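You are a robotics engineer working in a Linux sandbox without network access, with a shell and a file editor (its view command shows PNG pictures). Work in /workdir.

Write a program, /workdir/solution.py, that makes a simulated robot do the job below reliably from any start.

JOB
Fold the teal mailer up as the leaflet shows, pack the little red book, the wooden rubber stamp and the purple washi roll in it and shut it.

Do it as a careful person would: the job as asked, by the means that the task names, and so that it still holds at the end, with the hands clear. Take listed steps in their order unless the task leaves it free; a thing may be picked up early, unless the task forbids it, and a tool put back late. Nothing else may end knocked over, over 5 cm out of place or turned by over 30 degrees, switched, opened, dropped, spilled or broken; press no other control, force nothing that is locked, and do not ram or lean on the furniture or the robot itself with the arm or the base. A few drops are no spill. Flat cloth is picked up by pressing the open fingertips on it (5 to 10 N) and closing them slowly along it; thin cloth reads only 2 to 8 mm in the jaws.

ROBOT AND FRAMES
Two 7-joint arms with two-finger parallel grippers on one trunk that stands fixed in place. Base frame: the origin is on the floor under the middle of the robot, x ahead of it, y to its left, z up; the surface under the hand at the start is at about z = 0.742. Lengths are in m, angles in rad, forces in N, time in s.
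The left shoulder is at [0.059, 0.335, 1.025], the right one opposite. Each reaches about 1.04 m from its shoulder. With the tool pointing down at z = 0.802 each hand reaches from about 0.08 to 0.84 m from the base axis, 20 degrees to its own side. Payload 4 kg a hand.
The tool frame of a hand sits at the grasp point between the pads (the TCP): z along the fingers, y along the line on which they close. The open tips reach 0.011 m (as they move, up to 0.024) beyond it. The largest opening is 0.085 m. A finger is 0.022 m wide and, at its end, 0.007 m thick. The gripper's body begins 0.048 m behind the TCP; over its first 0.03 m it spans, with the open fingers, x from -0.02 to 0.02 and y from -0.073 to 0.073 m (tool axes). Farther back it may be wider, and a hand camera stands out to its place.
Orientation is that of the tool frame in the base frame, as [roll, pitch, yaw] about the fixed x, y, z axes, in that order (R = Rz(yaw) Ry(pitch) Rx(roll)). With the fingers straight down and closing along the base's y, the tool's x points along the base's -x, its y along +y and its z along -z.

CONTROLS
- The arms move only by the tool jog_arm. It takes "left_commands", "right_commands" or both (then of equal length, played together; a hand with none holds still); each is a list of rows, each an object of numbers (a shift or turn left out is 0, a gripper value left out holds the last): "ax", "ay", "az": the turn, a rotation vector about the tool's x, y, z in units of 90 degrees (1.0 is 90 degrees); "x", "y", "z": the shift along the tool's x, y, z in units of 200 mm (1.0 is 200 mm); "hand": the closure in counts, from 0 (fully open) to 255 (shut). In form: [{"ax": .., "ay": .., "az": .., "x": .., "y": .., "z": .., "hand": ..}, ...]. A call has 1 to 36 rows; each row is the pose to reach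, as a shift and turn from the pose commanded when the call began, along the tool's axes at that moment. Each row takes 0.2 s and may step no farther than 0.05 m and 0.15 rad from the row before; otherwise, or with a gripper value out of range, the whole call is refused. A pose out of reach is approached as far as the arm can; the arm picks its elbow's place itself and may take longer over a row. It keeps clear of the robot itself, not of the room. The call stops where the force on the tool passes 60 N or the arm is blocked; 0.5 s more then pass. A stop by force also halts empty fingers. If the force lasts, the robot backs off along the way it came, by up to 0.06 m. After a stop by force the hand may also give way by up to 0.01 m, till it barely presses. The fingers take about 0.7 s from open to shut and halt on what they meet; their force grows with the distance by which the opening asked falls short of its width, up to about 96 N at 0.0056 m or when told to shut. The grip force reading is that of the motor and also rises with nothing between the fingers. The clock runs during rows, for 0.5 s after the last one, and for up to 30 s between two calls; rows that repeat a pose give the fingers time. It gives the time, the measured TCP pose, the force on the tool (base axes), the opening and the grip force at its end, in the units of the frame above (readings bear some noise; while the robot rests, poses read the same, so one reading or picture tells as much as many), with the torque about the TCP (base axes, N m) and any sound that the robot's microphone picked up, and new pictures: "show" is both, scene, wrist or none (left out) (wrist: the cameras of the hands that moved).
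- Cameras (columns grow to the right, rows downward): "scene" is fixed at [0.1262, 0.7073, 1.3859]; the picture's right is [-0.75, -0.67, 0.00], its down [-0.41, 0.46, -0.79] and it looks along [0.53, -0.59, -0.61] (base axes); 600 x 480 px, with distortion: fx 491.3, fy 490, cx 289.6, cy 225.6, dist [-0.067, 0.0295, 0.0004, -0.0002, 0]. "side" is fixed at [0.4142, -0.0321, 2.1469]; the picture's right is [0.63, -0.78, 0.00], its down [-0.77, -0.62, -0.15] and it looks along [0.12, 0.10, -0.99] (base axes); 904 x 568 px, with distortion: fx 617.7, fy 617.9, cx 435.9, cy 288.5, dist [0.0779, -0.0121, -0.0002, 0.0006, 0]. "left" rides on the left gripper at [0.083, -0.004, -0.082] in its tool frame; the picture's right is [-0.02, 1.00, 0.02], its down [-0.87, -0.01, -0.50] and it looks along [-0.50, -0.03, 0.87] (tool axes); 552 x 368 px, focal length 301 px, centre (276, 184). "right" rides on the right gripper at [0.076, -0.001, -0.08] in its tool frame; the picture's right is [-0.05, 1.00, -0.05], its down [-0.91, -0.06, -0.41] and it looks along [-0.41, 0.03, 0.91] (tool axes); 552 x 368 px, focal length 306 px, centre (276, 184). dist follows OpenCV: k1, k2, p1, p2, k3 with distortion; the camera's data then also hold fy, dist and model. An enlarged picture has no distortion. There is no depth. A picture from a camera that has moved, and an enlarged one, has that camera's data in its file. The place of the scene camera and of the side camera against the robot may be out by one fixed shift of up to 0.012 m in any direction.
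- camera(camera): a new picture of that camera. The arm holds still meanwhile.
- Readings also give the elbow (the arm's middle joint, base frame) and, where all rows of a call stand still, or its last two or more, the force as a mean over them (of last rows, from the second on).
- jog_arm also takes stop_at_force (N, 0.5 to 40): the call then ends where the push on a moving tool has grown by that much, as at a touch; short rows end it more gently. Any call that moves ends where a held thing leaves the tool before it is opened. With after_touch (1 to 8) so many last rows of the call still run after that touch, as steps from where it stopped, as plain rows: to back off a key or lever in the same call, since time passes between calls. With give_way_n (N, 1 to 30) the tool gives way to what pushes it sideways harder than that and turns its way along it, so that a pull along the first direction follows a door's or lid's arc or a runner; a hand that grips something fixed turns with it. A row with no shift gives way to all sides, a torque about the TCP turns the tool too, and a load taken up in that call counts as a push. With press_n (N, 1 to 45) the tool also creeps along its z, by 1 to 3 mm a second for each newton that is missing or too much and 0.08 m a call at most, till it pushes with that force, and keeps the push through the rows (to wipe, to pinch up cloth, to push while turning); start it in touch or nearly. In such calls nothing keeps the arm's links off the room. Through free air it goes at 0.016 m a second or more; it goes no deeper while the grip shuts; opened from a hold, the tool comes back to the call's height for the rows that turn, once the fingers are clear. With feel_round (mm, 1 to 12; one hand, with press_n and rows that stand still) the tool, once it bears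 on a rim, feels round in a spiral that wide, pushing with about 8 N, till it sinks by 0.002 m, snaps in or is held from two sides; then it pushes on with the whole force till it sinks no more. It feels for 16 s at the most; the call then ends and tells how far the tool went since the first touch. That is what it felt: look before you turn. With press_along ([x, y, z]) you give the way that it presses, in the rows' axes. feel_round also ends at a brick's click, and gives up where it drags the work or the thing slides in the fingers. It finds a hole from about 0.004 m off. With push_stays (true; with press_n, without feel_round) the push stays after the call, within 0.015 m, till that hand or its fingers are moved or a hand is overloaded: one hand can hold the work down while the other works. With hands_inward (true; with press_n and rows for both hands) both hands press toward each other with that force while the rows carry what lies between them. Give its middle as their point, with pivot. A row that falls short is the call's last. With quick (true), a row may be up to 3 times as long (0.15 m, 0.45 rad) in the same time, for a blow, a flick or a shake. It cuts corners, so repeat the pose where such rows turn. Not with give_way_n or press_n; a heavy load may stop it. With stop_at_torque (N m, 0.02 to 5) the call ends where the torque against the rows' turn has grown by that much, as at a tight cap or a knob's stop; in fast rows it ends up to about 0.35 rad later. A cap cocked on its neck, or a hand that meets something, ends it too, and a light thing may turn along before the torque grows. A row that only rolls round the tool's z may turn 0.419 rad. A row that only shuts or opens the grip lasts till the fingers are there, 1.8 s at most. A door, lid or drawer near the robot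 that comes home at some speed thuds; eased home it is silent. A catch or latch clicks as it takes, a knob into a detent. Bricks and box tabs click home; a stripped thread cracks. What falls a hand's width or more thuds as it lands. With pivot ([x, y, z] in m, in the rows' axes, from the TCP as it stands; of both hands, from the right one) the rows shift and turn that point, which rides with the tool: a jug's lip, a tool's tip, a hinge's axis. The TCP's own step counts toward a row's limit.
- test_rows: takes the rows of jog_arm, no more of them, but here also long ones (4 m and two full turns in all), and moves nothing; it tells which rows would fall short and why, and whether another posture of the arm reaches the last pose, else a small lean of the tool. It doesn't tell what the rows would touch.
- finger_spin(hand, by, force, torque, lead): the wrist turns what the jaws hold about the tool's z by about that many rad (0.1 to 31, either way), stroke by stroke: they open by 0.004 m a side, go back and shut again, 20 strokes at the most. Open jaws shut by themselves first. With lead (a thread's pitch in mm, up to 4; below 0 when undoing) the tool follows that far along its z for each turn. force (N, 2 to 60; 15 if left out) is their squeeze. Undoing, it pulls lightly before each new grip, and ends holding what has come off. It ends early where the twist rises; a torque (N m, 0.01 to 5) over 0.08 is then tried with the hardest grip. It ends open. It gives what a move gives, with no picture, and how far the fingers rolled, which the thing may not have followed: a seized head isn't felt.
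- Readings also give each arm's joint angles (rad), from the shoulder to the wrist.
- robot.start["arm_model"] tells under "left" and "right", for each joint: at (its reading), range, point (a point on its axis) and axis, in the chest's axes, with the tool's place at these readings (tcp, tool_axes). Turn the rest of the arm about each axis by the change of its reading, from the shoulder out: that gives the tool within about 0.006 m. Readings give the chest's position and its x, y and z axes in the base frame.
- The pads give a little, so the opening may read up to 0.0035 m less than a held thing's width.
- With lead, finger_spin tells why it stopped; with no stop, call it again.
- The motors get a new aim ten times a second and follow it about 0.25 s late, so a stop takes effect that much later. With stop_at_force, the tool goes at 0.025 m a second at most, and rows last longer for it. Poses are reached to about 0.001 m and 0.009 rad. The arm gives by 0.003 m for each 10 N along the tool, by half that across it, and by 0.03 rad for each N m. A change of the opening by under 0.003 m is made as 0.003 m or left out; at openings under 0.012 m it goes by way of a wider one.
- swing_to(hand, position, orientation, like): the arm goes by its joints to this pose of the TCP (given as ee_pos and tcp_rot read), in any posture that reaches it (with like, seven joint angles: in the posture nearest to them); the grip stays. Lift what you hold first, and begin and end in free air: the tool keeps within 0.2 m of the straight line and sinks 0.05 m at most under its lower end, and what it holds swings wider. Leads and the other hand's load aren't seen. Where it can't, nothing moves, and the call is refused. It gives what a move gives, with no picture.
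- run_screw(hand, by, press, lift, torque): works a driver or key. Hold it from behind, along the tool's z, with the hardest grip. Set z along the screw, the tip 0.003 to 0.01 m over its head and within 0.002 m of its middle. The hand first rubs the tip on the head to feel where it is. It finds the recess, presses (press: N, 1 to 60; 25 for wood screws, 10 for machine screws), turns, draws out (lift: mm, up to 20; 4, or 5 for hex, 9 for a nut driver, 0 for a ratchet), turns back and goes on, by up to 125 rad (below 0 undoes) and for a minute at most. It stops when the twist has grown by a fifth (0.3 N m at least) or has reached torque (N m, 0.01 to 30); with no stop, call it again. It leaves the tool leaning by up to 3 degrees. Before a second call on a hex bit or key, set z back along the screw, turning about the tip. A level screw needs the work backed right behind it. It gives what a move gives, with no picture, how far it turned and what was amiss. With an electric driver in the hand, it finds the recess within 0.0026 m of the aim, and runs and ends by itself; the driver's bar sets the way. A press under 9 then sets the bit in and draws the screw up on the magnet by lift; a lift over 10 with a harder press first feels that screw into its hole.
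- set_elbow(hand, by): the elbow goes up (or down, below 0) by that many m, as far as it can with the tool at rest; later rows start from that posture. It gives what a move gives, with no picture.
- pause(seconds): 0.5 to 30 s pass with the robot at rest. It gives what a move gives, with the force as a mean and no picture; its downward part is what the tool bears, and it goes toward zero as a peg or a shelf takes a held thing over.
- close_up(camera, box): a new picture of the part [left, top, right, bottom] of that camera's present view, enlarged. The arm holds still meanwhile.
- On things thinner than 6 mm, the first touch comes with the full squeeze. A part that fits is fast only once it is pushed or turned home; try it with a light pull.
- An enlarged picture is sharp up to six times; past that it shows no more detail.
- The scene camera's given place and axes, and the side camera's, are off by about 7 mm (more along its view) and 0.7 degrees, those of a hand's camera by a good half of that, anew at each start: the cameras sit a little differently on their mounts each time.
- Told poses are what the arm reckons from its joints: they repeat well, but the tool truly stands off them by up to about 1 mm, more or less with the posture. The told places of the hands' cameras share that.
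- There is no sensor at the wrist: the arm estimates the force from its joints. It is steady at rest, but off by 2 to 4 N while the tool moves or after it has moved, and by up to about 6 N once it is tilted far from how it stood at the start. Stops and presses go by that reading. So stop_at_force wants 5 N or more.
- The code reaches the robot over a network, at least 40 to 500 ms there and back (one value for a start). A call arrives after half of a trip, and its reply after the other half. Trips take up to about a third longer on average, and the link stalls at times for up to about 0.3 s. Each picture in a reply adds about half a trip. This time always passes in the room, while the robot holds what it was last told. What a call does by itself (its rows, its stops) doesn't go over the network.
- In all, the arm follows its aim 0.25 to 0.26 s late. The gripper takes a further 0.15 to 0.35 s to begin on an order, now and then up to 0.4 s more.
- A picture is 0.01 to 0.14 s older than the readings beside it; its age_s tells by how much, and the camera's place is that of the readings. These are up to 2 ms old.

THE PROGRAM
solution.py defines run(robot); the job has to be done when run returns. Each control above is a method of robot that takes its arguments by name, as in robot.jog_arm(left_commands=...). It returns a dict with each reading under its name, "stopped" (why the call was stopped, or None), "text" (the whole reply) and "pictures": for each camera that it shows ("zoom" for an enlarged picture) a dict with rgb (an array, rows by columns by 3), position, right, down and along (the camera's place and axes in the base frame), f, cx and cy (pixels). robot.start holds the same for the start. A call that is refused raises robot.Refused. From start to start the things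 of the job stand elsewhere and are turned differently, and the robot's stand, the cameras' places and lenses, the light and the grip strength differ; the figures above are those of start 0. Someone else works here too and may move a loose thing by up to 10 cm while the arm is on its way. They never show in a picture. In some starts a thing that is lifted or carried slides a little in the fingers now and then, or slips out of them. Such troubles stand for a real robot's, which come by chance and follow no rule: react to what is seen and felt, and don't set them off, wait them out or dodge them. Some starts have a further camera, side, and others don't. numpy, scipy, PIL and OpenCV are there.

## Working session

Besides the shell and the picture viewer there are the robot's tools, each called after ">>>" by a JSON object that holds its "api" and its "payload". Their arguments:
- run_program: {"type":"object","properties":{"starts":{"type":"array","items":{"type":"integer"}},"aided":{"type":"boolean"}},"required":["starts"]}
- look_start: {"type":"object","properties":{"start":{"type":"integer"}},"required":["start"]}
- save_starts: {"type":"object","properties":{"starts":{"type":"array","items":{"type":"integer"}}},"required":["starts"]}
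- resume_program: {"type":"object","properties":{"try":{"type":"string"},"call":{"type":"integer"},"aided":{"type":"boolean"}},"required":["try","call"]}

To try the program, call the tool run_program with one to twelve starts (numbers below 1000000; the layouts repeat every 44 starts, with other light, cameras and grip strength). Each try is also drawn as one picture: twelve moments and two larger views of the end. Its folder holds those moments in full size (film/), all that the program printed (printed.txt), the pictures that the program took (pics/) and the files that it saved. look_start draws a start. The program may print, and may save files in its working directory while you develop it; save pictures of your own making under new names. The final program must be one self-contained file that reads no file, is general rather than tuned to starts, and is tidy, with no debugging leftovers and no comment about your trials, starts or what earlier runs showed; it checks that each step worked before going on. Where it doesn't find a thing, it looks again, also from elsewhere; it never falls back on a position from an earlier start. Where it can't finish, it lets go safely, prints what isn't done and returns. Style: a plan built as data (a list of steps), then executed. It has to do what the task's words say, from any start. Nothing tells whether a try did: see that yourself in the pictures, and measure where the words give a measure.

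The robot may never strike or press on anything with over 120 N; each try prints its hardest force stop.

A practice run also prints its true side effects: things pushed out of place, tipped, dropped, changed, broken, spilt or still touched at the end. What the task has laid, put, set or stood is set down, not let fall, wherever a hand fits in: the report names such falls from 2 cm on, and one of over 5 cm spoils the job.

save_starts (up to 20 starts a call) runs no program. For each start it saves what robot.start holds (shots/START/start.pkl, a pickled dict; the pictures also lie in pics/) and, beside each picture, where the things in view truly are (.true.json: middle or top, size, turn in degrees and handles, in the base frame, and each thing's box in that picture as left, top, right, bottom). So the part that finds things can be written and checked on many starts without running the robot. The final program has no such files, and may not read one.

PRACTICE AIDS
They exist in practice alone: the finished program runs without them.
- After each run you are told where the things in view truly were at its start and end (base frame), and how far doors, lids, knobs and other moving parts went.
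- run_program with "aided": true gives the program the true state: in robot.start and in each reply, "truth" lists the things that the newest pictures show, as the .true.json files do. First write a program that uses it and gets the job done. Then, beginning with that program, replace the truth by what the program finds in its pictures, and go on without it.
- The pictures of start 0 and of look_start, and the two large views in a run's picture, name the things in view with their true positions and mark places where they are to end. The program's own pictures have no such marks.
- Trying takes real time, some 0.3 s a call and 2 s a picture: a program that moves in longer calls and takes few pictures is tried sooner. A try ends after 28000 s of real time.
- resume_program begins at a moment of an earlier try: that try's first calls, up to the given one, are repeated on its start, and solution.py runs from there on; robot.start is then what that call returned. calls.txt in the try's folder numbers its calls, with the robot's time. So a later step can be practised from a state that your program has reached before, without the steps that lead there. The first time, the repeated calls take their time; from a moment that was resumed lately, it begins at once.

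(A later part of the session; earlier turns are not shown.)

>>> {"api": "run_program", "payload": {"starts": [14,15,5,10,17,18,19,20,21,22,23,24], "aided": true}}

```text
start 14: the program ran to its end; ended at 740 s after 401 calls; force stops 0; side effects: none; picture: runs/037_start14/film.png
truly, at the start (base frame, m): teal mailer middle [0.502, 0.198, 0.75], turned -75.0 degrees; little red book middle [0.587, -0.233, 0.763], turned -137.0 degrees; teal mailer inside top [0.506, 0.199, 0.751], turned -75.0 degrees; wooden rubber stamp middle [0.43, -0.217, 0.763], turned -148.0 degrees; purple washi roll middle [0.5, -0.249, 0.763], turned -170.0 degrees; order board middle [0.504, -0.238, 0.756], turned -87.0 degrees; teal mailer front wall middle [0.41, 0.173, 0.75], turned to 0.0 degrees (shut 90.0, open 0.0); teal mailer right front ear middle [0.443, 0.056, 0.75], turned to -0.0 degrees (shut 90.0, open 0.0); teal mailer right outer wall middle [0.537, 0.067, 0.75], turned to -0.0 degrees (shut 90.0, open 0.0); teal mailer right wall top middle [0.548, 0.029, 0.75], turned to 0.0 degrees (shut 90.0, open 0.0); teal mailer right inner wall middle [0.558, -0.009, 0.75], turned to 0.0 degrees (shut 90.0, open 0.0); teal mailer left front ear middle [0.379, 0.29, 0.75], turned to -0.0 degrees (shut 90.0, open 0.0); teal mailer back wall middle [0.594, 0.223, 0.75], turned to -0.0 degrees (shut 90.0, open 0.0); teal mailer right back ear middle [0.625, 0.105, 0.75], turned to 0.0 degrees (shut 90.0, open 0.0); teal mailer left outer wall middle [0.466, 0.328, 0.75], turned to -0.0 degrees (shut 90.0, open 0.0); teal mailer left wall top middle [0.456, 0.366, 0.75], turned to 0.0 degrees (shut 90.0, open 0.0)
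truly, at the end (base frame, m): teal mailer middle [0.494, 0.197, 0.75], turned -90.0 degrees; little red book middle [0.499, 0.249, 0.76], turned -2.0 degrees; teal mailer inside top [0.498, 0.197, 0.751], turned -90.0 degrees; wooden rubber stamp middle [0.473, 0.171, 0.76], turned -90.0 degrees; purple washi roll middle [0.52, 0.169, 0.76], turned -139.0 degrees; teal mailer left wall top middle [0.493, 0.293, 0.823], turned to 90.1 degrees (shut 90.0, open 0.0); teal mailer right wall top middle [0.494, 0.102, 0.823], turned to 91.1 degrees (shut 90.0, open 0.0); teal mailer left lid wing middle [0.495, 0.283, 0.793], turned to 93.6 degrees (shut 90.0, open 0.0); teal mailer right back ear middle [0.526, 0.102, 0.784], turned to 89.5 degrees (shut 90.0, open 0.0); teal mailer lid middle [0.494, 0.197, 0.82], turned to 91.5 degrees (shut 90.0, open 0.0); teal mailer left front ear middle [0.46, 0.292, 0.785], turned to 89.5 degrees (shut 90.0, open 0.0); teal mailer left inner wall middle [0.493, 0.289, 0.787], turned to 89.3 degrees (shut 90.0, open 0.0); teal mailer left outer wall middle [0.493, 0.296, 0.786], turned to 89.6 degrees (shut 90.0, open 0.0); teal mailer right outer wall middle [0.494, 0.099, 0.786], turned to 89.6 degrees (shut 90.0, open 0.0); teal mailer right lid wing middle [0.496, 0.113, 0.793], turned to 95.0 degrees (shut 90.0, open 0.0); teal mailer left back ear middle [0.525, 0.293, 0.784], turned to 89.5 degrees (shut 90.0, open 0.0)
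truly, parts that move: teal mailer front wall turns from 90 (shut) to 0 (open) degrees: 0 at the start, 0 to 161.7 on the way, 89.4 at the end; teal mailer right front ear turns from 90 (shut) to 0 (open) degrees: -0 at the start, -78.9 to 172 on the way, 89.5 at the end; teal mailer right outer wall turns from 90 (shut) to 0 (open) degrees: -0 at the start, -0 to 90.4 on the way, 89.6 at the end; teal mailer right wall top turns from 90 (shut) to 0 (open) degrees: 0 at the start, -0.4 to 99.1 on the way, 91.1 at the end; teal mailer right inner wall turns from 90 (shut) to 0 (open) degrees: 0 at the start, 0 to 110.8 on the way, 88.4 at the end; teal mailer left front ear turns from 90 (shut) to 0 (open) degrees: -0 at the start, -78.9 to 171.2 on the way, 89.5 at the end; teal mailer back wall turns from 90 (shut) to 0 (open) degrees: -0 at the start, -0 to 163.2 on the way, 90.8 at the end; teal mailer right back ear turns from 90 (shut) to 0 (open) degrees: 0 at the start, -78.8 to 166.2 on the way, 89.5 at the end

start 15: the program ran to its end; ended at 684 s after 385 calls; force stops 0; side effects: none; picture: runs/037_start15/film.png
truly, at the start (base frame, m): teal mailer middle [0.433, 0.219, 0.745], turned -113.0 degrees; little red book middle [0.491, -0.195, 0.757], turned -137.0 degrees; teal mailer inside top [0.436, 0.217, 0.746], turned -113.0 degrees; wooden rubber stamp middle [0.404, -0.219, 0.758], turned 100.0 degrees; purple washi roll middle [0.323, -0.184, 0.757], turned -97.0 degrees; order board middle [0.409, -0.196, 0.751], turned -89.0 degrees; folded red t-shirt middle [0.566, -0.391, 0.773]; folded red t-shirt middle [0.571, -0.384, 0.753]; teal mailer back wall middle [0.521, 0.181, 0.745], turned to -0.0 degrees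 (shut 90.0, open 0.0); teal mailer left outer wall middle [0.486, 0.343, 0.745], turned to -0.0 degrees (shut 90.0, open 0.0); teal mailer left back ear middle [0.567, 0.293, 0.745], turned to 0.0 degrees (shut 90.0, open 0.0); teal mailer left wall top middle [0.502, 0.38, 0.745], turned to 0.0 degrees (shut 90.0, open 0.0); teal mailer front wall middle [0.345, 0.257, 0.745], turned to 0.0 degrees (shut 90.0, open 0.0); teal mailer left front ear middle [0.394, 0.368, 0.745], turned to -0.0 degrees (shut 90.0, open 0.0); teal mailer lid middle [0.607, 0.144, 0.745], turned to -0.0 degrees (shut 90.0, open 0.0); teal mailer left inner wall middle [0.518, 0.416, 0.745], turned to 0.0 degrees (shut 90.0, open 0.0)
truly, at the end (base frame, m): teal mailer middle [0.495, 0.203, 0.745], turned -89.0 degrees; little red book middle [0.496, 0.245, 0.754], turned 0.0 degrees; teal mailer inside top [0.499, 0.203, 0.746], turned -89.0 degrees; wooden rubber stamp middle [0.473, 0.174, 0.755], turned -89.0 degrees; purple washi roll middle [0.523, 0.172, 0.754], turned -67.0 degrees; teal mailer left wall top middle [0.494, 0.298, 0.818], turned to 87.7 degrees (shut 90.0, open 0.0); teal mailer right wall top middle [0.496, 0.108, 0.818], turned to 87.9 degrees (shut 90.0, open 0.0); teal mailer left lid wing middle [0.496, 0.289, 0.788], turned to 93.1 degrees (shut 90.0, open 0.0); teal mailer lid middle [0.496, 0.203, 0.816], turned to 91.5 degrees (shut 90.0, open 0.0); teal mailer right back ear middle [0.528, 0.108, 0.78], turned to 89.5 degrees (shut 90.0, open 0.0); teal mailer left front ear middle [0.461, 0.298, 0.78], turned to 89.5 degrees (shut 90.0, open 0.0); teal mailer left inner wall middle [0.494, 0.294, 0.782], turned to 91.7 degrees (shut 90.0, open 0.0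); teal mailer left outer wall middle [0.494, 0.301, 0.782], turned to 89.6 degrees (shut 90.0, open 0.0); teal mailer right outer wall middle [0.496, 0.104, 0.782], turned to 89.6 degrees (shut 90.0, open 0.0); teal mailer right lid wing middle [0.498, 0.118, 0.788], turned to 93.6 degrees (shut 90.0, open 0.0); teal mailer right inner wall middle [0.496, 0.112, 0.782], turned to 91.5 degrees (shut 90.0, open 0.0)
truly, parts that move: teal mailer back wall turns from 90 (shut) to 0 (open) degrees: -0 at the start, -0 to 163.2 on the way, 90.8 at the end; teal mailer left outer wall turns from 90 (shut) to 0 (open) degrees: -0 at the start, -0 to 90.4 on the way, 89.6 at the end; teal mailer left back ear turns from 90 (shut) to 0 (open) degrees: 0 at the start, -78.8 to 164 on the way, 89.5 at the end; teal mailer left wall top turns from 90 (shut) to 0 (open) degrees: 0 at the start, 0 to 99.2 on the way, 87.7 at the end; teal mailer front wall turns from 90 (shut) to 0 (open) degrees: 0 at the start, 0 to 161.7 on the way, 89.4 at the end; teal mailer left front ear turns from 90 (shut) to 0 (open) degrees: -0 at the start, -78.9 to 172 on the way, 89.5 at the end; teal mailer lid turns from 90 (shut) to 0 (open) degrees: -0 at the start, -26.6 to 91.5 on the way, 91.5 at the end; teal mailer left inner wall turns from 90 (shut) to 0 (open) degrees: 0 at the start, 0 to 105.5 on the way, 91.7 at the end

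start 5: the program ran to its end; ended at 644 s after 379 calls; force stops 0; side effects: none; picture: runs/037_start5/film.png
truly, at the start (base frame, m): teal mailer middle [0.394, 0.298, 0.747], turned -110.0 degrees; little red book middle [0.528, -0.17, 0.759], turned 85.0 degrees; teal mailer inside top [0.398, 0.297, 0.748], turned -110.0 degrees; wooden rubber stamp middle [0.442, -0.129, 0.76], turned 106.0 degrees; purple washi roll middle [0.344, -0.139, 0.759], turned 135.0 degrees; teal mailer back wall middle [0.484, 0.265, 0.747], turned to -0.0 degrees (shut 90.0, open 0.0); order board middle [0.445, -0.152, 0.752], turned -93.0 degrees; teal mailer lid middle [0.572, 0.233, 0.747], turned to -0.0 degrees (shut 90.0, open 0.0); teal mailer left back ear middle [0.524, 0.38, 0.747], turned to 0.0 degrees (shut 90.0, open 0.0); teal mailer right back ear middle [0.441, 0.152, 0.747], turned to 0.0 degrees (shut 90.0, open 0.0); teal mailer left outer wall middle [0.44, 0.425, 0.747], turned to -0.0 degrees (shut 90.0, open 0.0); teal mailer left lid wing middle [0.611, 0.34, 0.747], turned to 0.0 degrees (shut 90.0, open 0.0); teal mailer right outer wall middle [0.348, 0.171, 0.747], turned to -0.0 degrees (shut 90.0, open 0.0); teal mailer right lid wing middle [0.532, 0.126, 0.747], turned to 0.0 degrees (shut 90.0, open 0.0); teal mailer front wall middle [0.304, 0.331, 0.747], turned to 0.0 degrees (shut 90.0, open 0.0); teal mailer left wall top middle [0.454, 0.462, 0.747], turned to 0.0 degrees (shut 90.0, open 0.0)
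truly, at the end (base frame, m): teal mailer middle [0.497, 0.198, 0.747], turned -91.0 degrees; little red book middle [0.499, 0.243, 0.756], turned -1.0 degrees; teal mailer inside top [0.501, 0.198, 0.748], turned -91.0 degrees; wooden rubber stamp middle [0.476, 0.171, 0.757], turned 89.0 degrees; purple washi roll middle [0.521, 0.168, 0.756], turned 165.0 degrees; teal mailer left wall top middle [0.498, 0.293, 0.82], turned to 88.1 degrees (shut 90.0, open 0.0); teal mailer right wall top middle [0.496, 0.103, 0.82], turned to 85.4 degrees (shut 90.0, open 0.0); teal mailer left lid wing middle [0.5, 0.284, 0.79], turned to 91.9 degrees (shut 90.0, open 0.0); teal mailer lid middle [0.498, 0.198, 0.818], turned to 91.5 degrees (shut 90.0, open 0.0); teal mailer right back ear middle [0.528, 0.103, 0.782], turned to 89.5 degrees (shut 90.0, open 0.0); teal mailer left front ear middle [0.465, 0.294, 0.782], turned to 89.5 degrees (shut 90.0, open 0.0); teal mailer left inner wall middle [0.498, 0.29, 0.784], turned to 91.3 degrees (shut 90.0, open 0.0); teal mailer left outer wall middle [0.498, 0.297, 0.784], turned to 89.6 degrees (shut 90.0, open 0.0); teal mailer right outer wall middle [0.496, 0.1, 0.784], turned to 89.6 degrees (shut 90.0, open 0.0); teal mailer right lid wing middle [0.498, 0.113, 0.79], turned to 94.4 degrees (shut 90.0, open 0.0); teal mailer right inner wall middle [0.496, 0.107, 0.785], turned to 94.0 degrees (shut 90.0, open 0.0)
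truly, parts that move: teal mailer back wall turns from 90 (shut) to 0 (open) degrees: -0 at the start, -0 to 163.3 on the way, 90.8 at the end; teal mailer lid turns from 90 (shut) to 0 (open) degrees: -0 at the start, -31.7 to 91.5 on the way, 91.5 at the end; teal mailer left back ear turns from 90 (shut) to 0 (open) degrees: 0 at the start, -78.8 to 164.5 on the way, 89.5 at the end; teal mailer right back ear turns from 90 (shut) to 0 (open) degrees: 0 at the start, -78.8 to 162.8 on the way, 89.5 at the end; teal mailer left outer wall turns from 90 (shut) to 0 (open) degrees: -0 at the start, -0 to 90.4 on the way, 89.6 at the end; teal mailer left lid wing turns from 90 (shut) to 0 (open) degrees: 0 at the start, 0 to 158.8 on the way, 91.9 at the end; teal mailer right outer wall turns from 90 (shut) to 0 (open) degrees: -0 at the start, -0 to 90.3 on the way, 89.6 at the end; teal mailer right lid wing turns from 90 (shut) to 0 (open) degrees: 0 at the start, 0 to 161.5 on the way, 94.4 at the end

start 10: the program ran to its end; ended at 724 s after 350 calls; force stops 0; side effects: none; picture: runs/037_start10/film.png
truly, at the start (base frame, m): teal mailer middle [0.549, 0.338, 0.745], turned -120.0 degrees; little red book middle [0.617, -0.069, 0.757], turned 22.0 degrees; teal mailer inside top [0.553, 0.336, 0.747], turned -120.0 degrees; wooden rubber stamp middle [0.54, -0.074, 0.758], turned -66.0 degrees; purple washi roll middle [0.43, -0.046, 0.758], turned -7.0 degrees; order board middle [0.533, -0.063, 0.751], turned -89.0 degrees; folded red t-shirt middle [0.732, -0.263, 0.774]; teal mailer right front ear middle [0.407, 0.279, 0.745], turned to -0.0 degrees (shut 90.0, open 0.0); teal mailer front wall middle [0.467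, 0.385, 0.745], turned to 0.0 degrees (shut 90.0, open 0.0); folded red t-shirt middle [0.736, -0.255, 0.754]; teal mailer right outer wall middle [0.482, 0.221, 0.745], turned to -0.0 degrees (shut 90.0, open 0.0); teal mailer right wall top middle [0.462, 0.186, 0.745], turned to 0.0 degrees (shut 90.0, open 0.0); teal mailer right inner wall middle [0.443, 0.152, 0.745], turned to 0.0 degrees (shut 90.0, open 0.0); teal mailer left front ear middle [0.528, 0.49, 0.745], turned to -0.0 degrees (shut 90.0, open 0.0); teal mailer right back ear middle [0.571, 0.186, 0.745], turned to 0.0 degrees (shut 90.0, open 0.0); teal mailer back wall middle [0.632, 0.29, 0.745], turned to -0.0 degrees (shut 90.0, open 0.0)
truly, at the end (base frame, m): teal mailer middle [0.492, 0.225, 0.745], turned -90.0 degrees; little red book middle [0.494, 0.268, 0.754], turned -180.0 degrees; wooden rubber stamp middle [0.541, -0.071, 0.758], turned -67.0 degrees; purple washi roll middle [0.43, -0.046, 0.758], turned -7.0 degrees; order board middle [0.533, -0.063, 0.751], turned -89.0 degrees; teal mailer left wall top middle [0.492, 0.32, 0.819], turned to 86.0 degrees (shut 90.0, open 0.0); teal mailer left lid wing middle [0.556, 0.339, 0.875], turned to -0.0 degrees (shut 90.0, open 0.0); teal mailer left outer wall middle [0.492, 0.323, 0.782], turned to 89.6 degrees (shut 90.0, open 0.0); teal mailer left inner wall middle [0.492, 0.316, 0.783], turned to 93.4 degrees (shut 90.0, open 0.0); teal mailer left front ear middle [0.459, 0.32, 0.78], turned to 89.5 degrees (shut 90.0, open 0.0); teal mailer left back ear middle [0.524, 0.32, 0.78], turned to 89.5 degrees (shut 90.0, open 0.0); teal mailer right lid wing middle [0.556, 0.11, 0.875], turned to 0.1 degrees (shut 90.0, open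 0.0); teal mailer right back ear middle [0.524, 0.13, 0.78], turned to 89.5 degrees (shut 90.0, open 0.0); teal mailer right wall top middle [0.491, 0.13, 0.819], turned to 86.2 degrees (shut 90.0, open 0.0); teal mailer right outer wall middle [0.491, 0.126, 0.782], turned to 89.6 degrees (shut 90.0, open 0.0); teal mailer right inner wall middle [0.491, 0.133, 0.783], turned to 93.2 degrees (shut 90.0, open 0.0)
truly, parts that move: teal mailer right front ear turns from 90 (shut) to 0 (open) degrees: -0 at the start, -77.9 to 172 on the way, 89.5 at the end; teal mailer front wall turns from 90 (shut) to 0 (open) degrees: 0 at the start, 0 to 161.2 on the way, 89.9 at the end; teal mailer right outer wall turns from 90 (shut) to 0 (open) degrees: -0 at the start, -0 to 90.4 on the way, 89.6 at the end; teal mailer right wall top turns from 90 (shut) to 0 (open) degrees: 0 at the start, 0 to 99.1 on the way, 86.2 at the end; teal mailer right inner wall turns from 90 (shut) to 0 (open) degrees: 0 at the start, 0 to 111.7 on the way, 93.2 at the end; teal mailer left front ear turns from 90 (shut) to 0 (open) degrees: -0 at the start, -77.9 to 171.8 on the way, 89.5 at the end; teal mailer right back ear turns from 90 (shut) to 0 (open) degrees: 0 at the start, -78.8 to 164.1 on the way, 89.5 at the end; teal mailer back wall turns from 90 (shut) to 0 (open) degrees: -0 at the start, -0 to 163 on the way, 89.9 at the end
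EXC 22 the stamp could not be carried to the box

start 17: the program ran to its end; ended at 781 s after 399 calls; force stops 0; side effects: none; picture: runs/037_start17/film.png
truly, at the start (base frame, m): teal mailer middle [0.342, 0.246, 0.737], turned -99.0 degrees; little red book middle [0.489, -0.152, 0.749], turned -51.0 degrees; teal mailer inside top [0.346, 0.246, 0.738], turned -99.0 degrees; wooden rubber stamp middle [0.403, -0.179, 0.75], turned 101.0 degrees; purple washi roll middle [0.338, -0.152, 0.75], turned 165.0 degrees; teal mailer back wall middle [0.437, 0.232, 0.737], turned to -0.0 degrees (shut 90.0, open 0.0); teal mailer lid middle [0.529, 0.218, 0.737], turned to -0.0 degrees (shut 90.0, open 0.0); teal mailer left back ear middle [0.453, 0.353, 0.737], turned to 0.0 degrees (shut 90.0, open 0.0); teal mailer left lid wing middle [0.546, 0.331, 0.737], turned to 0.0 degrees (shut 90.0, open 0.0); order board middle [0.407, -0.154, 0.742], turned -88.0 degrees; teal mailer left outer wall middle [0.362, 0.38, 0.737], turned to -0.0 degrees (shut 90.0, open 0.0); teal mailer tuck flap middle [0.618, 0.205, 0.737], turned to -0.0 degrees (shut 90.0, open 0.0); teal mailer right back ear middle [0.417, 0.112, 0.737], turned to 0.0 degrees (shut 90.0, open 0.0); teal mailer right lid wing middle [0.512, 0.105, 0.737], turned to 0.0 degrees (shut 90.0, open 0.0); teal mailer left wall top middle [0.368, 0.419, 0.737], turned to 0.0 degrees (shut 90.0, open 0.0); teal mailer right inner wall middle [0.31, 0.035, 0.737], turned to 0.0 degrees (shut 90.0, open 0.0)
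truly, at the end (base frame, m): teal mailer middle [0.49, 0.201, 0.737], turned -91.0 degrees; little red book middle [0.496, 0.245, 0.746], turned -1.0 degrees; teal mailer inside top [0.494, 0.201, 0.738], turned -91.0 degrees; wooden rubber stamp middle [0.467, 0.175, 0.747], turned 89.0 degrees; purple washi roll middle [0.517, 0.171, 0.747], turned -166.0 degrees; teal mailer left wall top middle [0.492, 0.296, 0.81], turned to 89.9 degrees (shut 90.0, open 0.0); teal mailer right wall top middle [0.489, 0.106, 0.81], turned to 88.6 degrees (shut 90.0, open 0.0); teal mailer left lid wing middle [0.494, 0.286, 0.78], turned to 93.0 degrees (shut 90.0, open 0.0); teal mailer right back ear middle [0.521, 0.105, 0.771], turned to 89.5 degrees (shut 90.0, open 0.0); teal mailer left front ear middle [0.459, 0.297, 0.772], turned to 89.5 degrees (shut 90.0, open 0.0); teal mailer lid middle [0.491, 0.201, 0.807], turned to 91.5 degrees (shut 90.0, open 0.0); teal mailer left inner wall middle [0.492, 0.292, 0.774], turned to 89.5 degrees (shut 90.0, open 0.0); teal mailer left outer wall middle [0.492, 0.299, 0.773], turned to 89.6 degrees (shut 90.0, open 0.0); teal mailer right outer wall middle [0.489, 0.102, 0.773], turned to 89.6 degrees (shut 90.0, open 0.0); teal mailer right lid wing middle [0.491, 0.116, 0.78], turned to 94.6 degrees (shut 90.0, open 0.0); teal mailer right inner wall middle [0.489, 0.109, 0.774], turned to 90.8 degrees (shut 90.0, open 0.0)
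truly, parts that move: teal mailer back wall turns from 90 (shut) to 0 (open) degrees: -0 at the start, -0 to 163.1 on the way, 90.8 at the end; teal mailer lid turns from 90 (shut) to 0 (open) degrees: -0 at the start, -40.6 to 91.5 on the way, 91.5 at the end; teal mailer left back ear turns from 90 (shut) to 0 (open) degrees: 0 at the start, -78.8 to 163.1 on the way, 89.5 at the end; teal mailer left lid wing turns from 90 (shut) to 0 (open) degrees: 0 at the start, 0 to 158.6 on the way, 93 at the end; teal mailer left outer wall turns from 90 (shut) to 0 (open) degrees: -0 at the start, -0 to 90.4 on the way, 89.6 at the end; teal mailer tuck flap turns from 90 (shut) to 0 (open) degrees: -0 at the start, -0.1 to 108.2 on the way, 88.1 at the end; teal mailer right back ear turns from 90 (shut) to 0 (open) degrees: 0 at the start, -78.8 to 161.7 on the way, 89.5 at the end; teal mailer right lid wing turns from 90 (shut) to 0 (open) degrees: 0 at the start, 0 to 161.3 on the way, 94.6 at the end

start 18: the program ran to its end; ended at 694 s after 383 calls; force stops 0; side effects: none; picture: runs/037_start18/film.png
truly, at the start (base frame, m): teal mailer middle [0.576, 0.203, 0.75], turned -114.0 degrees; little red book middle [0.661, -0.212, 0.762], turned -91.0 degrees; teal mailer inside top [0.579, 0.201, 0.751], turned -114.0 degrees; wooden rubber stamp middle [0.589, -0.181, 0.763], turned 118.0 degrees; purple washi roll middle [0.515, -0.177, 0.762], turned -175.0 degrees; order board middle [0.587, -0.19, 0.756], turned -94.0 degrees; teal mailer front wall middle [0.488, 0.241, 0.75], turned to 0.0 degrees (shut 90.0, open 0.0); teal mailer right front ear middle [0.441, 0.13, 0.75], turned to -0.0 degrees (shut 90.0, open 0.0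); teal mailer left front ear middle [0.538, 0.352, 0.75], turned to -0.0 degrees (shut 90.0, open 0.0); teal mailer right inner wall middle [0.489, 0.007, 0.75], turned to 0.0 degrees (shut 90.0, open 0.0); teal mailer right outer wall middle [0.521, 0.079, 0.75], turned to -0.0 degrees (shut 90.0, open 0.0); teal mailer left outer wall middle [0.63, 0.327, 0.75], turned to -0.0 degrees (shut 90.0, open 0.0); teal mailer back wall middle [0.663, 0.164, 0.75], turned to -0.0 degrees (shut 90.0, open 0.0); teal mailer right wall top middle [0.505, 0.043, 0.75], turned to 0.0 degrees (shut 90.0, open 0.0); teal mailer right back ear middle [0.613, 0.054, 0.75], turned to 0.0 degrees (shut 90.0, open 0.0); teal mailer left wall top middle [0.646, 0.363, 0.75], turned to 0.0 degrees (shut 90.0, open 0.0)
truly, at the end (base frame, m): teal mailer middle [0.5, 0.204, 0.75], turned -89.0 degrees; little red book middle [0.505, 0.25, 0.759], turned 179.0 degrees; wooden rubber stamp middle [0.478, 0.175, 0.76], turned -89.0 degrees; purple washi roll middle [0.527, 0.172, 0.759], turned -144.0 degrees; teal mailer left wall top middle [0.499, 0.299, 0.823], turned to 89.4 degrees (shut 90.0, open 0.0); teal mailer right wall top middle [0.502, 0.108, 0.823], turned to 87.5 degrees (shut 90.0, open 0.0); teal mailer left lid wing middle [0.501, 0.29, 0.793], turned to 90.7 degrees (shut 90.0, open 0.0); teal mailer lid middle [0.501, 0.204, 0.82], turned to 91.5 degrees (shut 90.0, open 0.0); teal mailer right back ear middle [0.534, 0.109, 0.784], turned to 89.5 degrees (shut 90.0, open 0.0); teal mailer left front ear middle [0.466, 0.298, 0.785], turned to 89.5 degrees (shut 90.0, open 0.0); teal mailer left inner wall middle [0.499, 0.295, 0.787], turned to 90.0 degrees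 (shut 90.0, open 0.0); teal mailer left outer wall middle [0.499, 0.302, 0.786], turned to 89.6 degrees (shut 90.0, open 0.0); teal mailer right outer wall middle [0.502, 0.105, 0.786], turned to 89.6 degrees (shut 90.0, open 0.0); teal mailer right lid wing middle [0.504, 0.119, 0.793], turned to 95.7 degrees (shut 90.0, open 0.0); teal mailer left back ear middle [0.531, 0.299, 0.784], turned to 89.5 degrees (shut 90.0, open 0.0); teal mailer right inner wall middle [0.502, 0.112, 0.787], turned to 91.9 degrees (shut 90.0, open 0.0)
truly, parts that move: teal mailer front wall turns from 90 (shut) to 0 (open) degrees: 0 at the start, 0 to 161.3 on the way, 89.4 at the end; teal mailer right front ear turns from 90 (shut) to 0 (open) degrees: -0 at the start, -78.2 to 170.5 on the way, 89.5 at the end; teal mailer left front ear turns from 90 (shut) to 0 (open) degrees: -0 at the start, -78.2 to 171.2 on the way, 89.5 at the end; teal mailer right inner wall turns from 90 (shut) to 0 (open) degrees: 0 at the start, 0 to 109 on the way, 91.9 at the end; teal mailer right outer wall turns from 90 (shut) to 0 (open) degrees: -0 at the start, -0 to 90.3 on the way, 89.6 at the end; teal mailer left outer wall turns from 90 (shut) to 0 (open) degrees: -0 at the start, -0 to 90.4 on the way, 89.6 at the end; teal mailer back wall turns from 90 (shut) to 0 (open) degrees: -0 at the start, -0 to 162.7 on the way, 90.8 at the end; teal mailer right wall top turns from 90 (shut) to 0 (open) degrees: 0 at the start, -0.2 to 98.9 on the way, 87.5 at the end

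start 19: the program ran to its end; ended at 116 s after 68 calls; force stops 0; side effects: mailer is still touched; picture: runs/037_start19/film.png
truly, at the start (base frame, m): teal mailer middle [0.447, 0.197, 0.748], turned -101.0 degrees; little red book middle [0.518, -0.193, 0.761], turned 11.0 degrees; teal mailer inside top [0.451, 0.196, 0.749], turned -101.0 degrees; wooden rubber stamp middle [0.434, -0.196, 0.761], turned -85.0 degrees; purple washi roll middle [0.362, -0.186, 0.76], turned -4.0 degrees; teal mailer back wall middle [0.541, 0.179, 0.748], turned to -0.0 degrees (shut 90.0, open 0.0); teal mailer left back ear middle [0.562, 0.299, 0.748], turned to 0.0 degrees (shut 90.0, open 0.0); teal mailer left outer wall middle [0.472, 0.33, 0.748], turned to -0.0 degrees (shut 90.0, open 0.0); order board middle [0.432, -0.212, 0.754], turned -93.0 degrees; teal mailer lid middle [0.633, 0.162, 0.748], turned to -0.0 degrees (shut 90.0, open 0.0); teal mailer front wall middle [0.353, 0.215, 0.748], turned to 0.0 degrees (shut 90.0, open 0.0); teal mailer left wall top middle [0.479, 0.369, 0.748], turned to 0.0 degrees (shut 90.0, open 0.0); teal mailer right back ear middle [0.517, 0.06, 0.748], turned to 0.0 degrees (shut 90.0, open 0.0); teal mailer left lid wing middle [0.654, 0.274, 0.748], turned to 0.0 degrees (shut 90.0, open 0.0); teal mailer left front ear middle [0.377, 0.334, 0.748], turned to -0.0 degrees (shut 90.0, open 0.0); teal mailer right outer wall middle [0.422, 0.065, 0.748], turned to -0.0 degrees (shut 90.0, open 0.0)
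truly, at the end (base frame, m): teal mailer middle [0.495, 0.279, 0.748], turned -22.0 degrees; little red book middle [0.518, -0.193, 0.761], turned 11.0 degrees; teal mailer inside top [0.497, 0.283, 0.749], turned -22.0 degrees; wooden rubber stamp middle [0.434, -0.196, 0.761], turned -85.0 degrees; purple washi roll middle [0.362, -0.186, 0.76], turned -4.0 degrees; teal mailer front wall middle [0.463, 0.201, 0.774], turned to 46.4 degrees (shut 90.0, open 0.0); teal mailer left front ear middle [0.351, 0.248, 0.773], turned to 0.1 degrees (shut 90.0, open 0.0); teal mailer left outer wall middle [0.37, 0.33, 0.748], turned to 0.0 degrees (shut 90.0, open 0.0); teal mailer right front ear middle [0.576, 0.156, 0.773], turned to 0.0 degrees (shut 90.0, open 0.0); teal mailer back wall middle [0.531, 0.368, 0.748], turned to 0.0 degrees (shut 90.0, open 0.0); teal mailer left wall top middle [0.333, 0.345, 0.748], turned to -0.0 degrees (shut 90.0, open 0.0); teal mailer right outer wall middle [0.62, 0.228, 0.748], turned to 0.0 degrees (shut 90.0, open 0.0); teal mailer left back ear middle [0.418, 0.412, 0.748], turned to 0.1 degrees (shut 90.0, open 0.0); teal mailer right back ear middle [0.643, 0.321, 0.748], turned to 0.1 degrees (shut 90.0, open 0.0); teal mailer left inner wall middle [0.297, 0.36, 0.748], turned to -0.0 degrees (shut 90.0, open 0.0); teal mailer right wall top middle [0.657, 0.213, 0.748], turned to 0.1 degrees (shut 90.0, open 0.0)
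truly, parts that move: teal mailer back wall turns from 90 (shut) to 0 (open) degrees: -0 at the start, -0 to -0 on the way, 0 at the end; teal mailer left back ear turns from 90 (shut) to 0 (open) degrees: 0 at the start, 0 to 0.1 on the way, 0.1 at the end; teal mailer left outer wall turns from 90 (shut) to 0 (open) degrees: -0 at the start, -0 to -0 on the way, 0 at the end; teal mailer lid turns from 90 (shut) to 0 (open) degrees: -0 at the start, -0 to -0 on the way, -0 at the end; teal mailer front wall turns from 90 (shut) to 0 (open) degrees: 0 at the start, 0 to 81.4 on the way, 46.4 at the end; teal mailer left wall top turns from 90 (shut) to 0 (open) degrees: 0 at the start, 0 to 0 on the way, -0 at the end; teal mailer right back ear turns from 90 (shut) to 0 (open) degrees: 0 at the start, 0 to 0.1 on the way, 0.1 at the end; teal mailer left lid wing turns from 90 (shut) to 0 (open) degrees: 0 at the start, 0 to 0 on the way, 0 at the end
EXC 5 the front panel stands at 47 degrees

start 20: the program ran to its end; ended at 642 s after 382 calls; force stops 0; side effects: none; picture: runs/037_start20/film.png
truly, at the start (base frame, m): teal mailer middle [0.413, 0.217, 0.748], turned -74.0 degrees; little red book middle [0.537, -0.225, 0.761], turned -95.0 degrees; teal mailer inside top [0.417, 0.218, 0.749], turned -74.0 degrees; wooden rubber stamp middle [0.46, -0.218, 0.761], turned 163.0 degrees; purple washi roll middle [0.389, -0.205, 0.761], turned 3.0 degrees; teal mailer back wall middle [0.505, 0.244, 0.748], turned to -0.0 degrees (shut 90.0, open 0.0); teal mailer left back ear middle [0.469, 0.36, 0.748], turned to 0.0 degrees (shut 90.0, open 0.0); teal mailer lid middle [0.595, 0.27, 0.748], turned to -0.0 degrees (shut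 90.0, open 0.0); order board middle [0.46, -0.218, 0.754], turned -95.0 degrees; teal mailer left outer wall middle [0.375, 0.346, 0.748], turned to -0.0 degrees (shut 90.0, open 0.0); teal mailer right back ear middle [0.538, 0.127, 0.748], turned to 0.0 degrees (shut 90.0, open 0.0); teal mailer left lid wing middle [0.563, 0.38, 0.748], turned to 0.0 degrees (shut 90.0, open 0.0); teal mailer left wall top middle [0.364, 0.385, 0.748], turned to 0.0 degrees (shut 90.0, open 0.0); teal mailer front wall middle [0.322, 0.19, 0.748], turned to 0.0 degrees (shut 90.0, open 0.0); teal mailer right outer wall middle [0.451, 0.087, 0.748], turned to -0.0 degrees (shut 90.0, open 0.0); teal mailer right lid wing middle [0.627, 0.16, 0.748], turned to 0.0 degrees (shut 90.0, open 0.0)
truly, at the end (base frame, m): teal mailer middle [0.499, 0.2, 0.748], turned -90.0 degrees; little red book middle [0.5, 0.249, 0.758], turned 178.0 degrees; teal mailer inside top [0.503, 0.2, 0.749], turned -90.0 degrees; wooden rubber stamp middle [0.474, 0.173, 0.758], turned -91.0 degrees; purple washi roll middle [0.524, 0.17, 0.758], turned 33.0 degrees; teal mailer left wall top middle [0.499, 0.295, 0.821], turned to 89.2 degrees (shut 90.0, open 0.0); teal mailer right wall top middle [0.498, 0.105, 0.821], turned to 87.4 degrees (shut 90.0, open 0.0); teal mailer left lid wing middle [0.501, 0.286, 0.791], turned to 92.6 degrees (shut 90.0, open 0.0); teal mailer lid middle [0.499, 0.2, 0.819], turned to 91.5 degrees (shut 90.0, open 0.0); teal mailer left front ear middle [0.467, 0.295, 0.783], turned to 89.5 degrees (shut 90.0, open 0.0); teal mailer right back ear middle [0.53, 0.105, 0.783], turned to 89.5 degrees (shut 90.0, open 0.0); teal mailer left inner wall middle [0.499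, 0.292, 0.785], turned to 90.3 degrees (shut 90.0, open 0.0); teal mailer left outer wall middle [0.499, 0.299, 0.785], turned to 89.6 degrees (shut 90.0, open 0.0); teal mailer right outer wall middle [0.498, 0.102, 0.785], turned to 89.6 degrees (shut 90.0, open 0.0); teal mailer right lid wing middle [0.5, 0.115, 0.791], turned to 94.0 degrees (shut 90.0, open 0.0); teal mailer right inner wall middle [0.498, 0.109, 0.785], turned to 92.1 degrees (shut 90.0, open 0.0)
truly, parts that move: teal mailer back wall turns from 90 (shut) to 0 (open) degrees: -0 at the start, -0 to 163.2 on the way, 90.8 at the end; teal mailer left back ear turns from 90 (shut) to 0 (open) degrees: 0 at the start, -78.8 to 166.1 on the way, 89.5 at the end; teal mailer lid turns from 90 (shut) to 0 (open) degrees: -0 at the start, -26.6 to 91.5 on the way, 91.5 at the end; teal mailer left outer wall turns from 90 (shut) to 0 (open) degrees: -0 at the start, -0 to 90.3 on the way, 89.6 at the end; teal mailer right back ear turns from 90 (shut) to 0 (open) degrees: 0 at the start, -78.8 to 164.8 on the way, 89.5 at the end; teal mailer left lid wing turns from 90 (shut) to 0 (open) degrees: 0 at the start, 0 to 159.2 on the way, 92.6 at the end; teal mailer left wall top turns from 90 (shut) to 0 (open) degrees: 0 at the start, 0 to 98.8 on the way, 89.2 at the end; teal mailer front wall turns from 90 (shut) to 0 (open) degrees: 0 at the start, 0 to 161.7 on the way, 89.4 at the end

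start 21: the program ran to its end; ended at 668 s after 377 calls; force stops 0; side effects: none; picture: runs/037_start21/film.png
truly, at the start (base frame, m): teal mailer middle [0.491, 0.26, 0.745], turned -85.0 degrees; little red book middle [0.644, -0.165, 0.757], turned 71.0 degrees; teal mailer inside top [0.495, 0.26, 0.747], turned -85.0 degrees; wooden rubber stamp middle [0.546, -0.128, 0.758], turned 175.0 degrees; purple washi roll middle [0.48, -0.137, 0.757], turned 7.0 degrees; order board middle [0.558, -0.153, 0.75], turned -88.0 degrees; teal mailer right inner wall middle [0.511, 0.046, 0.745], turned to 0.0 degrees (shut 90.0, open 0.0); folded red t-shirt middle [0.719, -0.339, 0.774]; folded red t-shirt middle [0.723, -0.331, 0.754]; teal mailer front wall middle [0.397, 0.251, 0.745], turned to 0.0 degrees (shut 90.0, open 0.0); teal mailer left front ear middle [0.387, 0.372, 0.745], turned to -0.0 degrees (shut 90.0, open 0.0); teal mailer left outer wall middle [0.479, 0.394, 0.745], turned to -0.0 degrees (shut 90.0, open 0.0); teal mailer right wall top middle [0.508, 0.086, 0.745], turned to 0.0 degrees (shut 90.0, open 0.0); teal mailer left wall top middle [0.475, 0.434, 0.745], turned to 0.0 degrees (shut 90.0, open 0.0); teal mailer back wall middle [0.587, 0.269, 0.745], turned to -0.0 degrees (shut 90.0, open 0.0); teal mailer left back ear middle [0.574, 0.389, 0.745], turned to 0.0 degrees (shut 90.0, open 0.0)
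truly, at the end (base frame, m): teal mailer middle [0.491, 0.202, 0.745], turned -89.0 degrees; little red book middle [0.494, 0.251, 0.755], turned -1.0 degrees; wooden rubber stamp middle [0.47, 0.174, 0.755], turned -89.0 degrees; purple washi roll middle [0.52, 0.171, 0.754], turned 37.0 degrees; teal mailer left wall top middle [0.49, 0.297, 0.818], turned to 86.8 degrees (shut 90.0, open 0.0); teal mailer right wall top middle [0.493, 0.107, 0.818], turned to 86.6 degrees (shut 90.0, open 0.0); teal mailer left lid wing middle [0.492, 0.288, 0.789], turned to 91.8 degrees (shut 90.0, open 0.0); teal mailer lid middle [0.492, 0.202, 0.816], turned to 91.5 degrees (shut 90.0, open 0.0); teal mailer left front ear middle [0.457, 0.296, 0.781], turned to 89.5 degrees (shut 90.0, open 0.0); teal mailer right back ear middle [0.525, 0.107, 0.78], turned to 89.5 degrees (shut 90.0, open 0.0); teal mailer left inner wall middle [0.49, 0.293, 0.783], turned to 92.6 degrees (shut 90.0, open 0.0); teal mailer left outer wall middle [0.49, 0.3, 0.782], turned to 89.6 degrees (shut 90.0, open 0.0); teal mailer right outer wall middle [0.493, 0.103, 0.782], turned to 89.6 degrees (shut 90.0, open 0.0); teal mailer right lid wing middle [0.495, 0.117, 0.789], turned to 94.1 degrees (shut 90.0, open 0.0); teal mailer left back ear middle [0.522, 0.297, 0.78], turned to 89.5 degrees (shut 90.0, open 0.0); teal mailer right inner wall middle [0.493, 0.11, 0.783], turned to 92.8 degrees (shut 90.0, open 0.0)
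truly, parts that move: teal mailer right inner wall turns from 90 (shut) to 0 (open) degrees: 0 at the start, 0 to 109.9 on the way, 92.8 at the end; teal mailer front wall turns from 90 (shut) to 0 (open) degrees: 0 at the start, 0 to 161.2 on the way, 89.4 at the end; teal mailer left front ear turns from 90 (shut) to 0 (open) degrees: -0 at the start, -77.7 to 171.9 on the way, 89.5 at the end; teal mailer left outer wall turns from 90 (shut) to 0 (open) degrees: -0 at the start, -0 to 90.3 on the way, 89.6 at the end; teal mailer right wall top turns from 90 (shut) to 0 (open) degrees: 0 at the start, -0.5 to 99.1 on the way, 86.6 at the end; teal mailer left wall top turns from 90 (shut) to 0 (open) degrees: 0 at the start, 0 to 98.3 on the way, 86.8 at the end; teal mailer back wall turns from 90 (shut) to 0 (open) degrees: -0 at the start, -0 to 162.9 on the way, 90.8 at the end; teal mailer left back ear turns from 90 (shut) to 0 (open) degrees: 0 at the start, -78.8 to 163.4 on the way, 89.5 at the end

start 22: the program ran to its end; ended at 647 s after 389 calls; force stops 0; side effects: none; picture: runs/037_start22/film.png
truly, at the start (base frame, m): teal mailer middle [0.348, 0.25, 0.733], turned -80.0 degrees; little red book middle [0.513, -0.145, 0.745], turned 85.0 degrees; teal mailer inside top [0.352, 0.25, 0.734], turned -80.0 degrees; wooden rubber stamp middle [0.44, -0.14, 0.745], turned -78.0 degrees; purple washi roll middle [0.352, -0.157, 0.745], turned 4.0 degrees; teal mailer lid middle [0.535, 0.284, 0.733], turned to -0.0 degrees (shut 90.0, open 0.0); teal mailer left lid wing middle [0.514, 0.396, 0.733], turned to 0.0 degrees (shut 90.0, open 0.0); teal mailer tuck flap middle [0.623, 0.3, 0.733], turned to -0.0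 degrees (shut 90.0, open 0.0); teal mailer back wall middle [0.442, 0.267, 0.733], turned to -0.0 degrees (shut 90.0, open 0.0); teal mailer left back ear middle [0.419, 0.386, 0.733], turned to 0.0 degrees (shut 90.0, open 0.0); teal mailer right lid wing middle [0.555, 0.172, 0.733], turned to 0.0 degrees (shut 90.0, open 0.0); teal mailer right back ear middle [0.463, 0.147, 0.733], turned to 0.0 degrees (shut 90.0, open 0.0); order board middle [0.445, -0.131, 0.738], turned -88.0 degrees; teal mailer left outer wall middle [0.324, 0.382, 0.733], turned to -0.0 degrees (shut 90.0, open 0.0); teal mailer left wall top middle [0.316, 0.422, 0.733], turned to 0.0 degrees (shut 90.0, open 0.0); teal mailer left inner wall middle [0.309, 0.46, 0.733], turned to 0.0 degrees (shut 90.0, open 0.0)
truly, at the end (base frame, m): teal mailer middle [0.501, 0.206, 0.733], turned -92.0 degrees; little red book middle [0.505, 0.253, 0.743], turned -3.0 degrees; teal mailer inside top [0.505, 0.206, 0.734], turned -92.0 degrees; wooden rubber stamp middle [0.481, 0.179, 0.743], turned -91.0 degrees; purple washi roll middle [0.531, 0.174, 0.743], turned 36.0 degrees; teal mailer left wall top middle [0.504, 0.302, 0.806], turned to 89.6 degrees (shut 90.0, open 0.0); teal mailer right wall top middle [0.497, 0.111, 0.806], turned to 86.1 degrees (shut 90.0, open 0.0); teal mailer left lid wing middle [0.505, 0.292, 0.776], turned to 91.7 degrees (shut 90.0, open 0.0); teal mailer left front ear middle [0.471, 0.303, 0.768], turned to 89.5 degrees (shut 90.0, open 0.0); teal mailer lid middle [0.501, 0.206, 0.803], turned to 91.5 degrees (shut 90.0, open 0.0); teal mailer right back ear middle [0.529, 0.11, 0.767], turned to 89.5 degrees (shut 90.0, open 0.0); teal mailer left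 inner wall middle [0.504, 0.298, 0.77], turned to 89.9 degrees (shut 90.0, open 0.0); teal mailer left outer wall middle [0.504, 0.305, 0.769], turned to 89.6 degrees (shut 90.0, open 0.0); teal mailer right outer wall middle [0.497, 0.108, 0.769], turned to 89.6 degrees (shut 90.0, open 0.0); teal mailer right lid wing middle [0.5, 0.121, 0.776], turned to 92.6 degrees (shut 90.0, open 0.0); teal mailer left back ear middle [0.536, 0.3, 0.767], turned to 89.5 degrees (shut 90.0, open 0.0)
truly, parts that move: teal mailer lid turns from 90 (shut) to 0 (open) degrees: -0 at the start, -24.6 to 91.5 on the way, 91.5 at the end; teal mailer left lid wing turns from 90 (shut) to 0 (open) degrees: 0 at the start, 0 to 157.3 on the way, 91.7 at the end; teal mailer tuck flap turns from 90 (shut) to 0 (open) degrees: -0 at the start, -1.2 to 108.9 on the way, 88.1 at the end; teal mailer back wall turns from 90 (shut) to 0 (open) degrees: -0 at the start, -0 to 162.1 on the way, 90.8 at the end; teal mailer left back ear turns from 90 (shut) to 0 (open) degrees: 0 at the start, -76.3 to 164.1 on the way, 89.5 at the end; teal mailer right lid wing turns from 90 (shut) to 0 (open) degrees: 0 at the start, 0 to 158.4 on the way, 92.6 at the end; teal mailer right back ear turns from 90 (shut) to 0 (open) degrees: 0 at the start, -76.3 to 162.5 on the way, 89.5 at the end; teal mailer left outer wall turns from 90 (shut) to 0 (open) degrees: -0 at the start, -0 to 90.4 on the way, 89.6 at the end

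start 23: the program ran to its end; ended at 736 s after 397 calls; force stops 0; side effects: none; picture: runs/037_start23/film.png
truly, at the start (base frame, m): teal mailer middle [0.311, 0.249, 0.75], turned -87.0 degrees; little red book middle [0.556, -0.06, 0.762], turned 51.0 degrees; teal mailer inside top [0.315, 0.25, 0.751], turned -87.0 degrees; wooden rubber stamp middle [0.447, -0.069, 0.763], turned 16.0 degrees; purple washi roll middle [0.365, -0.065, 0.763], turned -48.0 degrees; order board middle [0.466, -0.064, 0.756], turned -88.0 degrees; teal mailer left lid wing middle [0.495, 0.372, 0.75], turned to 0.0 degrees (shut 90.0, open 0.0); folded red t-shirt middle [0.613, -0.257, 0.778]; teal mailer left back ear middle [0.399, 0.375, 0.75], turned to 0.0 degrees (shut 90.0, open 0.0); folded red t-shirt middle [0.616, -0.249, 0.758]; teal mailer left wall top middle [0.303, 0.424, 0.75], turned to 0.0 degrees (shut 90.0, open 0.0); teal mailer left outer wall middle [0.305, 0.384, 0.75], turned to -0.0 degrees (shut 90.0, open 0.0); teal mailer lid middle [0.5, 0.258, 0.75], turned to -0.0 degrees (shut 90.0, open 0.0); teal mailer left inner wall middle [0.301, 0.463, 0.75], turned to 0.0 degrees (shut 90.0, open 0.0); teal mailer back wall middle [0.406, 0.254, 0.75], turned to -0.0 degrees (shut 90.0, open 0.0); teal mailer tuck flap middle [0.59, 0.262, 0.75], turned to -0.0 degrees (shut 90.0, open 0.0)
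truly, at the end (base frame, m): teal mailer middle [0.508, 0.222, 0.75], turned -91.0 degrees; little red book middle [0.511, 0.267, 0.759], turned 180.0 degrees; teal mailer inside top [0.512, 0.222, 0.751], turned -91.0 degrees; wooden rubber stamp middle [0.485, 0.197, 0.76], turned 89.0 degrees; purple washi roll middle [0.542, 0.216, 0.759], turned -35.0 degrees; teal mailer left wall top middle [0.51, 0.317, 0.823], turned to 87.6 degrees (shut 90.0, open 0.0); teal mailer right wall top middle [0.506, 0.127, 0.823], turned to 86.4 degrees (shut 90.0, open 0.0); teal mailer left lid wing middle [0.512, 0.308, 0.793], turned to 92.3 degrees (shut 90.0, open 0.0); teal mailer right back ear middle [0.537, 0.126, 0.785], turned to 89.5 degrees (shut 90.0, open 0.0); teal mailer lid middle [0.508, 0.222, 0.82], turned to 91.5 degrees (shut 90.0, open 0.0); teal mailer left front ear middle [0.477, 0.318, 0.785], turned to 89.5 degrees (shut 90.0, open 0.0); teal mailer left inner wall middle [0.51, 0.313, 0.787], turned to 91.9 degrees (shut 90.0, open 0.0); teal mailer left outer wall middle [0.51, 0.32, 0.787], turned to 89.6 degrees (shut 90.0, open 0.0); teal mailer right outer wall middle [0.505, 0.123, 0.787], turned to 89.6 degrees (shut 90.0, open 0.0); teal mailer right lid wing middle [0.508, 0.136, 0.793], turned to 92.6 degrees (shut 90.0, open 0.0); teal mailer right inner wall middle [0.506, 0.13, 0.787], turned to 93.0 degrees (shut 90.0, open 0.0)
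truly, parts that move: teal mailer left lid wing turns from 90 (shut) to 0 (open) degrees: 0 at the start, 0 to 157.6 on the way, 92.3 at the end; teal mailer left back ear turns from 90 (shut) to 0 (open) degrees: 0 at the start, -45.6 to 161.7 on the way, 89.5 at the end; teal mailer left wall top turns from 90 (shut) to 0 (open) degrees: 0 at the start, 0 to 99.2 on the way, 87.6 at the end; teal mailer left outer wall turns from 90 (shut) to 0 (open) degrees: -0 at the start, -0 to 90.4 on the way, 89.6 at the end; teal mailer lid turns from 90 (shut) to 0 (open) degrees: -0 at the start, -8.8 to 91.5 on the way, 91.5 at the end; teal mailer left inner wall turns from 90 (shut) to 0 (open) degrees: 0 at the start, 0 to 110 on the way, 91.9 at the end; teal mailer back wall turns from 90 (shut) to 0 (open) degrees: -0 at the start, -0 to 154 on the way, 90.8 at the end; teal mailer tuck flap turns from 90 (shut) to 0 (open) degrees: -0 at the start, -0.1 to 108.2 on the way, 88.1 at the end

start 24: the program ran to its end; ended at 761 s after 383 calls; force stops 0; side effects: none; picture: runs/037_start24/film.png
truly, at the start (base frame, m): teal mailer middle [0.406, 0.229, 0.734], turned -57.0 degrees; little red book middle [0.526, -0.213, 0.748], turned 92.0 degrees; teal mailer inside top [0.41, 0.231, 0.736], turned -57.0 degrees; wooden rubber stamp middle [0.453, -0.24, 0.748], turned 51.0 degrees; purple washi roll middle [0.38, -0.222, 0.747], turned 140.0 degrees; order board middle [0.449, -0.225, 0.74], turned -88.0 degrees; folded red t-shirt middle [0.583, -0.413, 0.762]; teal mailer back wall middle [0.487, 0.281, 0.734], turned to -0.0 degrees (shut 90.0, open 0.0); folded red t-shirt middle [0.589, -0.407, 0.743]; teal mailer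 right back ear middle [0.551, 0.177, 0.734], turned to 0.0 degrees (shut 90.0, open 0.0); teal mailer lid middle [0.566, 0.331, 0.734], turned to -0.0 degrees (shut 90.0, open 0.0); teal mailer right outer wall middle [0.479, 0.115, 0.734], turned to -0.0 degrees (shut 90.0, open 0.0); teal mailer right lid wing middle [0.627, 0.234, 0.734], turned to 0.0 degrees (shut 90.0, open 0.0); teal mailer left back ear middle [0.42, 0.382, 0.734], turned to 0.0 degrees (shut 90.0, open 0.0); teal mailer right wall top middle [0.5, 0.082, 0.734], turned to 0.0 degrees (shut 90.0, open 0.0); teal mailer front wall middle [0.326, 0.178, 0.734], turned to 0.0 degrees (shut 90.0, open 0.0)
truly, at the end (base frame, m): teal mailer middle [0.495, 0.2, 0.734], turned -89.0 degrees; little red book middle [0.498, 0.25, 0.744], turned 0.0 degrees; teal mailer inside top [0.499, 0.2, 0.736], turned -89.0 degrees; wooden rubber stamp middle [0.474, 0.172, 0.744], turned 91.0 degrees; purple washi roll middle [0.522, 0.17, 0.743], turned 170.0 degrees; teal mailer left wall top middle [0.493, 0.295, 0.807], turned to 87.8 degrees (shut 90.0, open 0.0); teal mailer right wall top middle [0.496, 0.105, 0.807], turned to 87.8 degrees (shut 90.0, open 0.0); teal mailer left lid wing middle [0.495, 0.286, 0.778], turned to 92.2 degrees (shut 90.0, open 0.0); teal mailer lid middle [0.495, 0.2, 0.805], turned to 91.5 degrees (shut 90.0, open 0.0); teal mailer right back ear middle [0.528, 0.105, 0.769], turned to 89.5 degrees (shut 90.0, open 0.0); teal mailer left front ear middle [0.46, 0.294, 0.77], turned to 89.5 degrees (shut 90.0, open 0.0); teal mailer left inner wall middle [0.493, 0.291, 0.772], turned to 91.6 degrees (shut 90.0, open 0.0); teal mailer left outer wall middle [0.493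, 0.298, 0.771], turned to 89.6 degrees (shut 90.0, open 0.0); teal mailer right outer wall middle [0.497, 0.101, 0.771], turned to 89.6 degrees (shut 90.0, open 0.0); teal mailer right lid wing middle [0.498, 0.115, 0.778], turned to 94.9 degrees (shut 90.0, open 0.0); teal mailer right inner wall middle [0.496, 0.108, 0.772], turned to 91.6 degrees (shut 90.0, open 0.0)
truly, parts that move: teal mailer back wall turns from 90 (shut) to 0 (open) degrees: -0 at the start, -0 to 163.2 on the way, 90.8 at the end; teal mailer right back ear turns from 90 (shut) to 0 (open) degrees: 0 at the start, -78.8 to 166.1 on the way, 89.5 at the end; teal mailer lid turns from 90 (shut) to 0 (open) degrees: -0 at the start, -26.6 to 91.5 on the way, 91.5 at the end; teal mailer right outer wall turns from 90 (shut) to 0 (open) degrees: -0 at the start, -0 to 90.4 on the way, 89.6 at the end; teal mailer right lid wing turns from 90 (shut) to 0 (open) degrees: 0 at the start, 0 to 162.2 on the way, 94.9 at the end; teal mailer left back ear turns from 90 (shut) to 0 (open) degrees: 0 at the start, -78.8 to 166.2 on the way, 89.5 at the end; teal mailer right wall top turns from 90 (shut) to 0 (open) degrees: 0 at the start, -0.4 to 99.1 on the way, 87.8 at the end; teal mailer front wall turns from 90 (shut) to 0 (open) degrees: 0 at the start, 0 to 161.6 on the way, 89.4 at the end
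```

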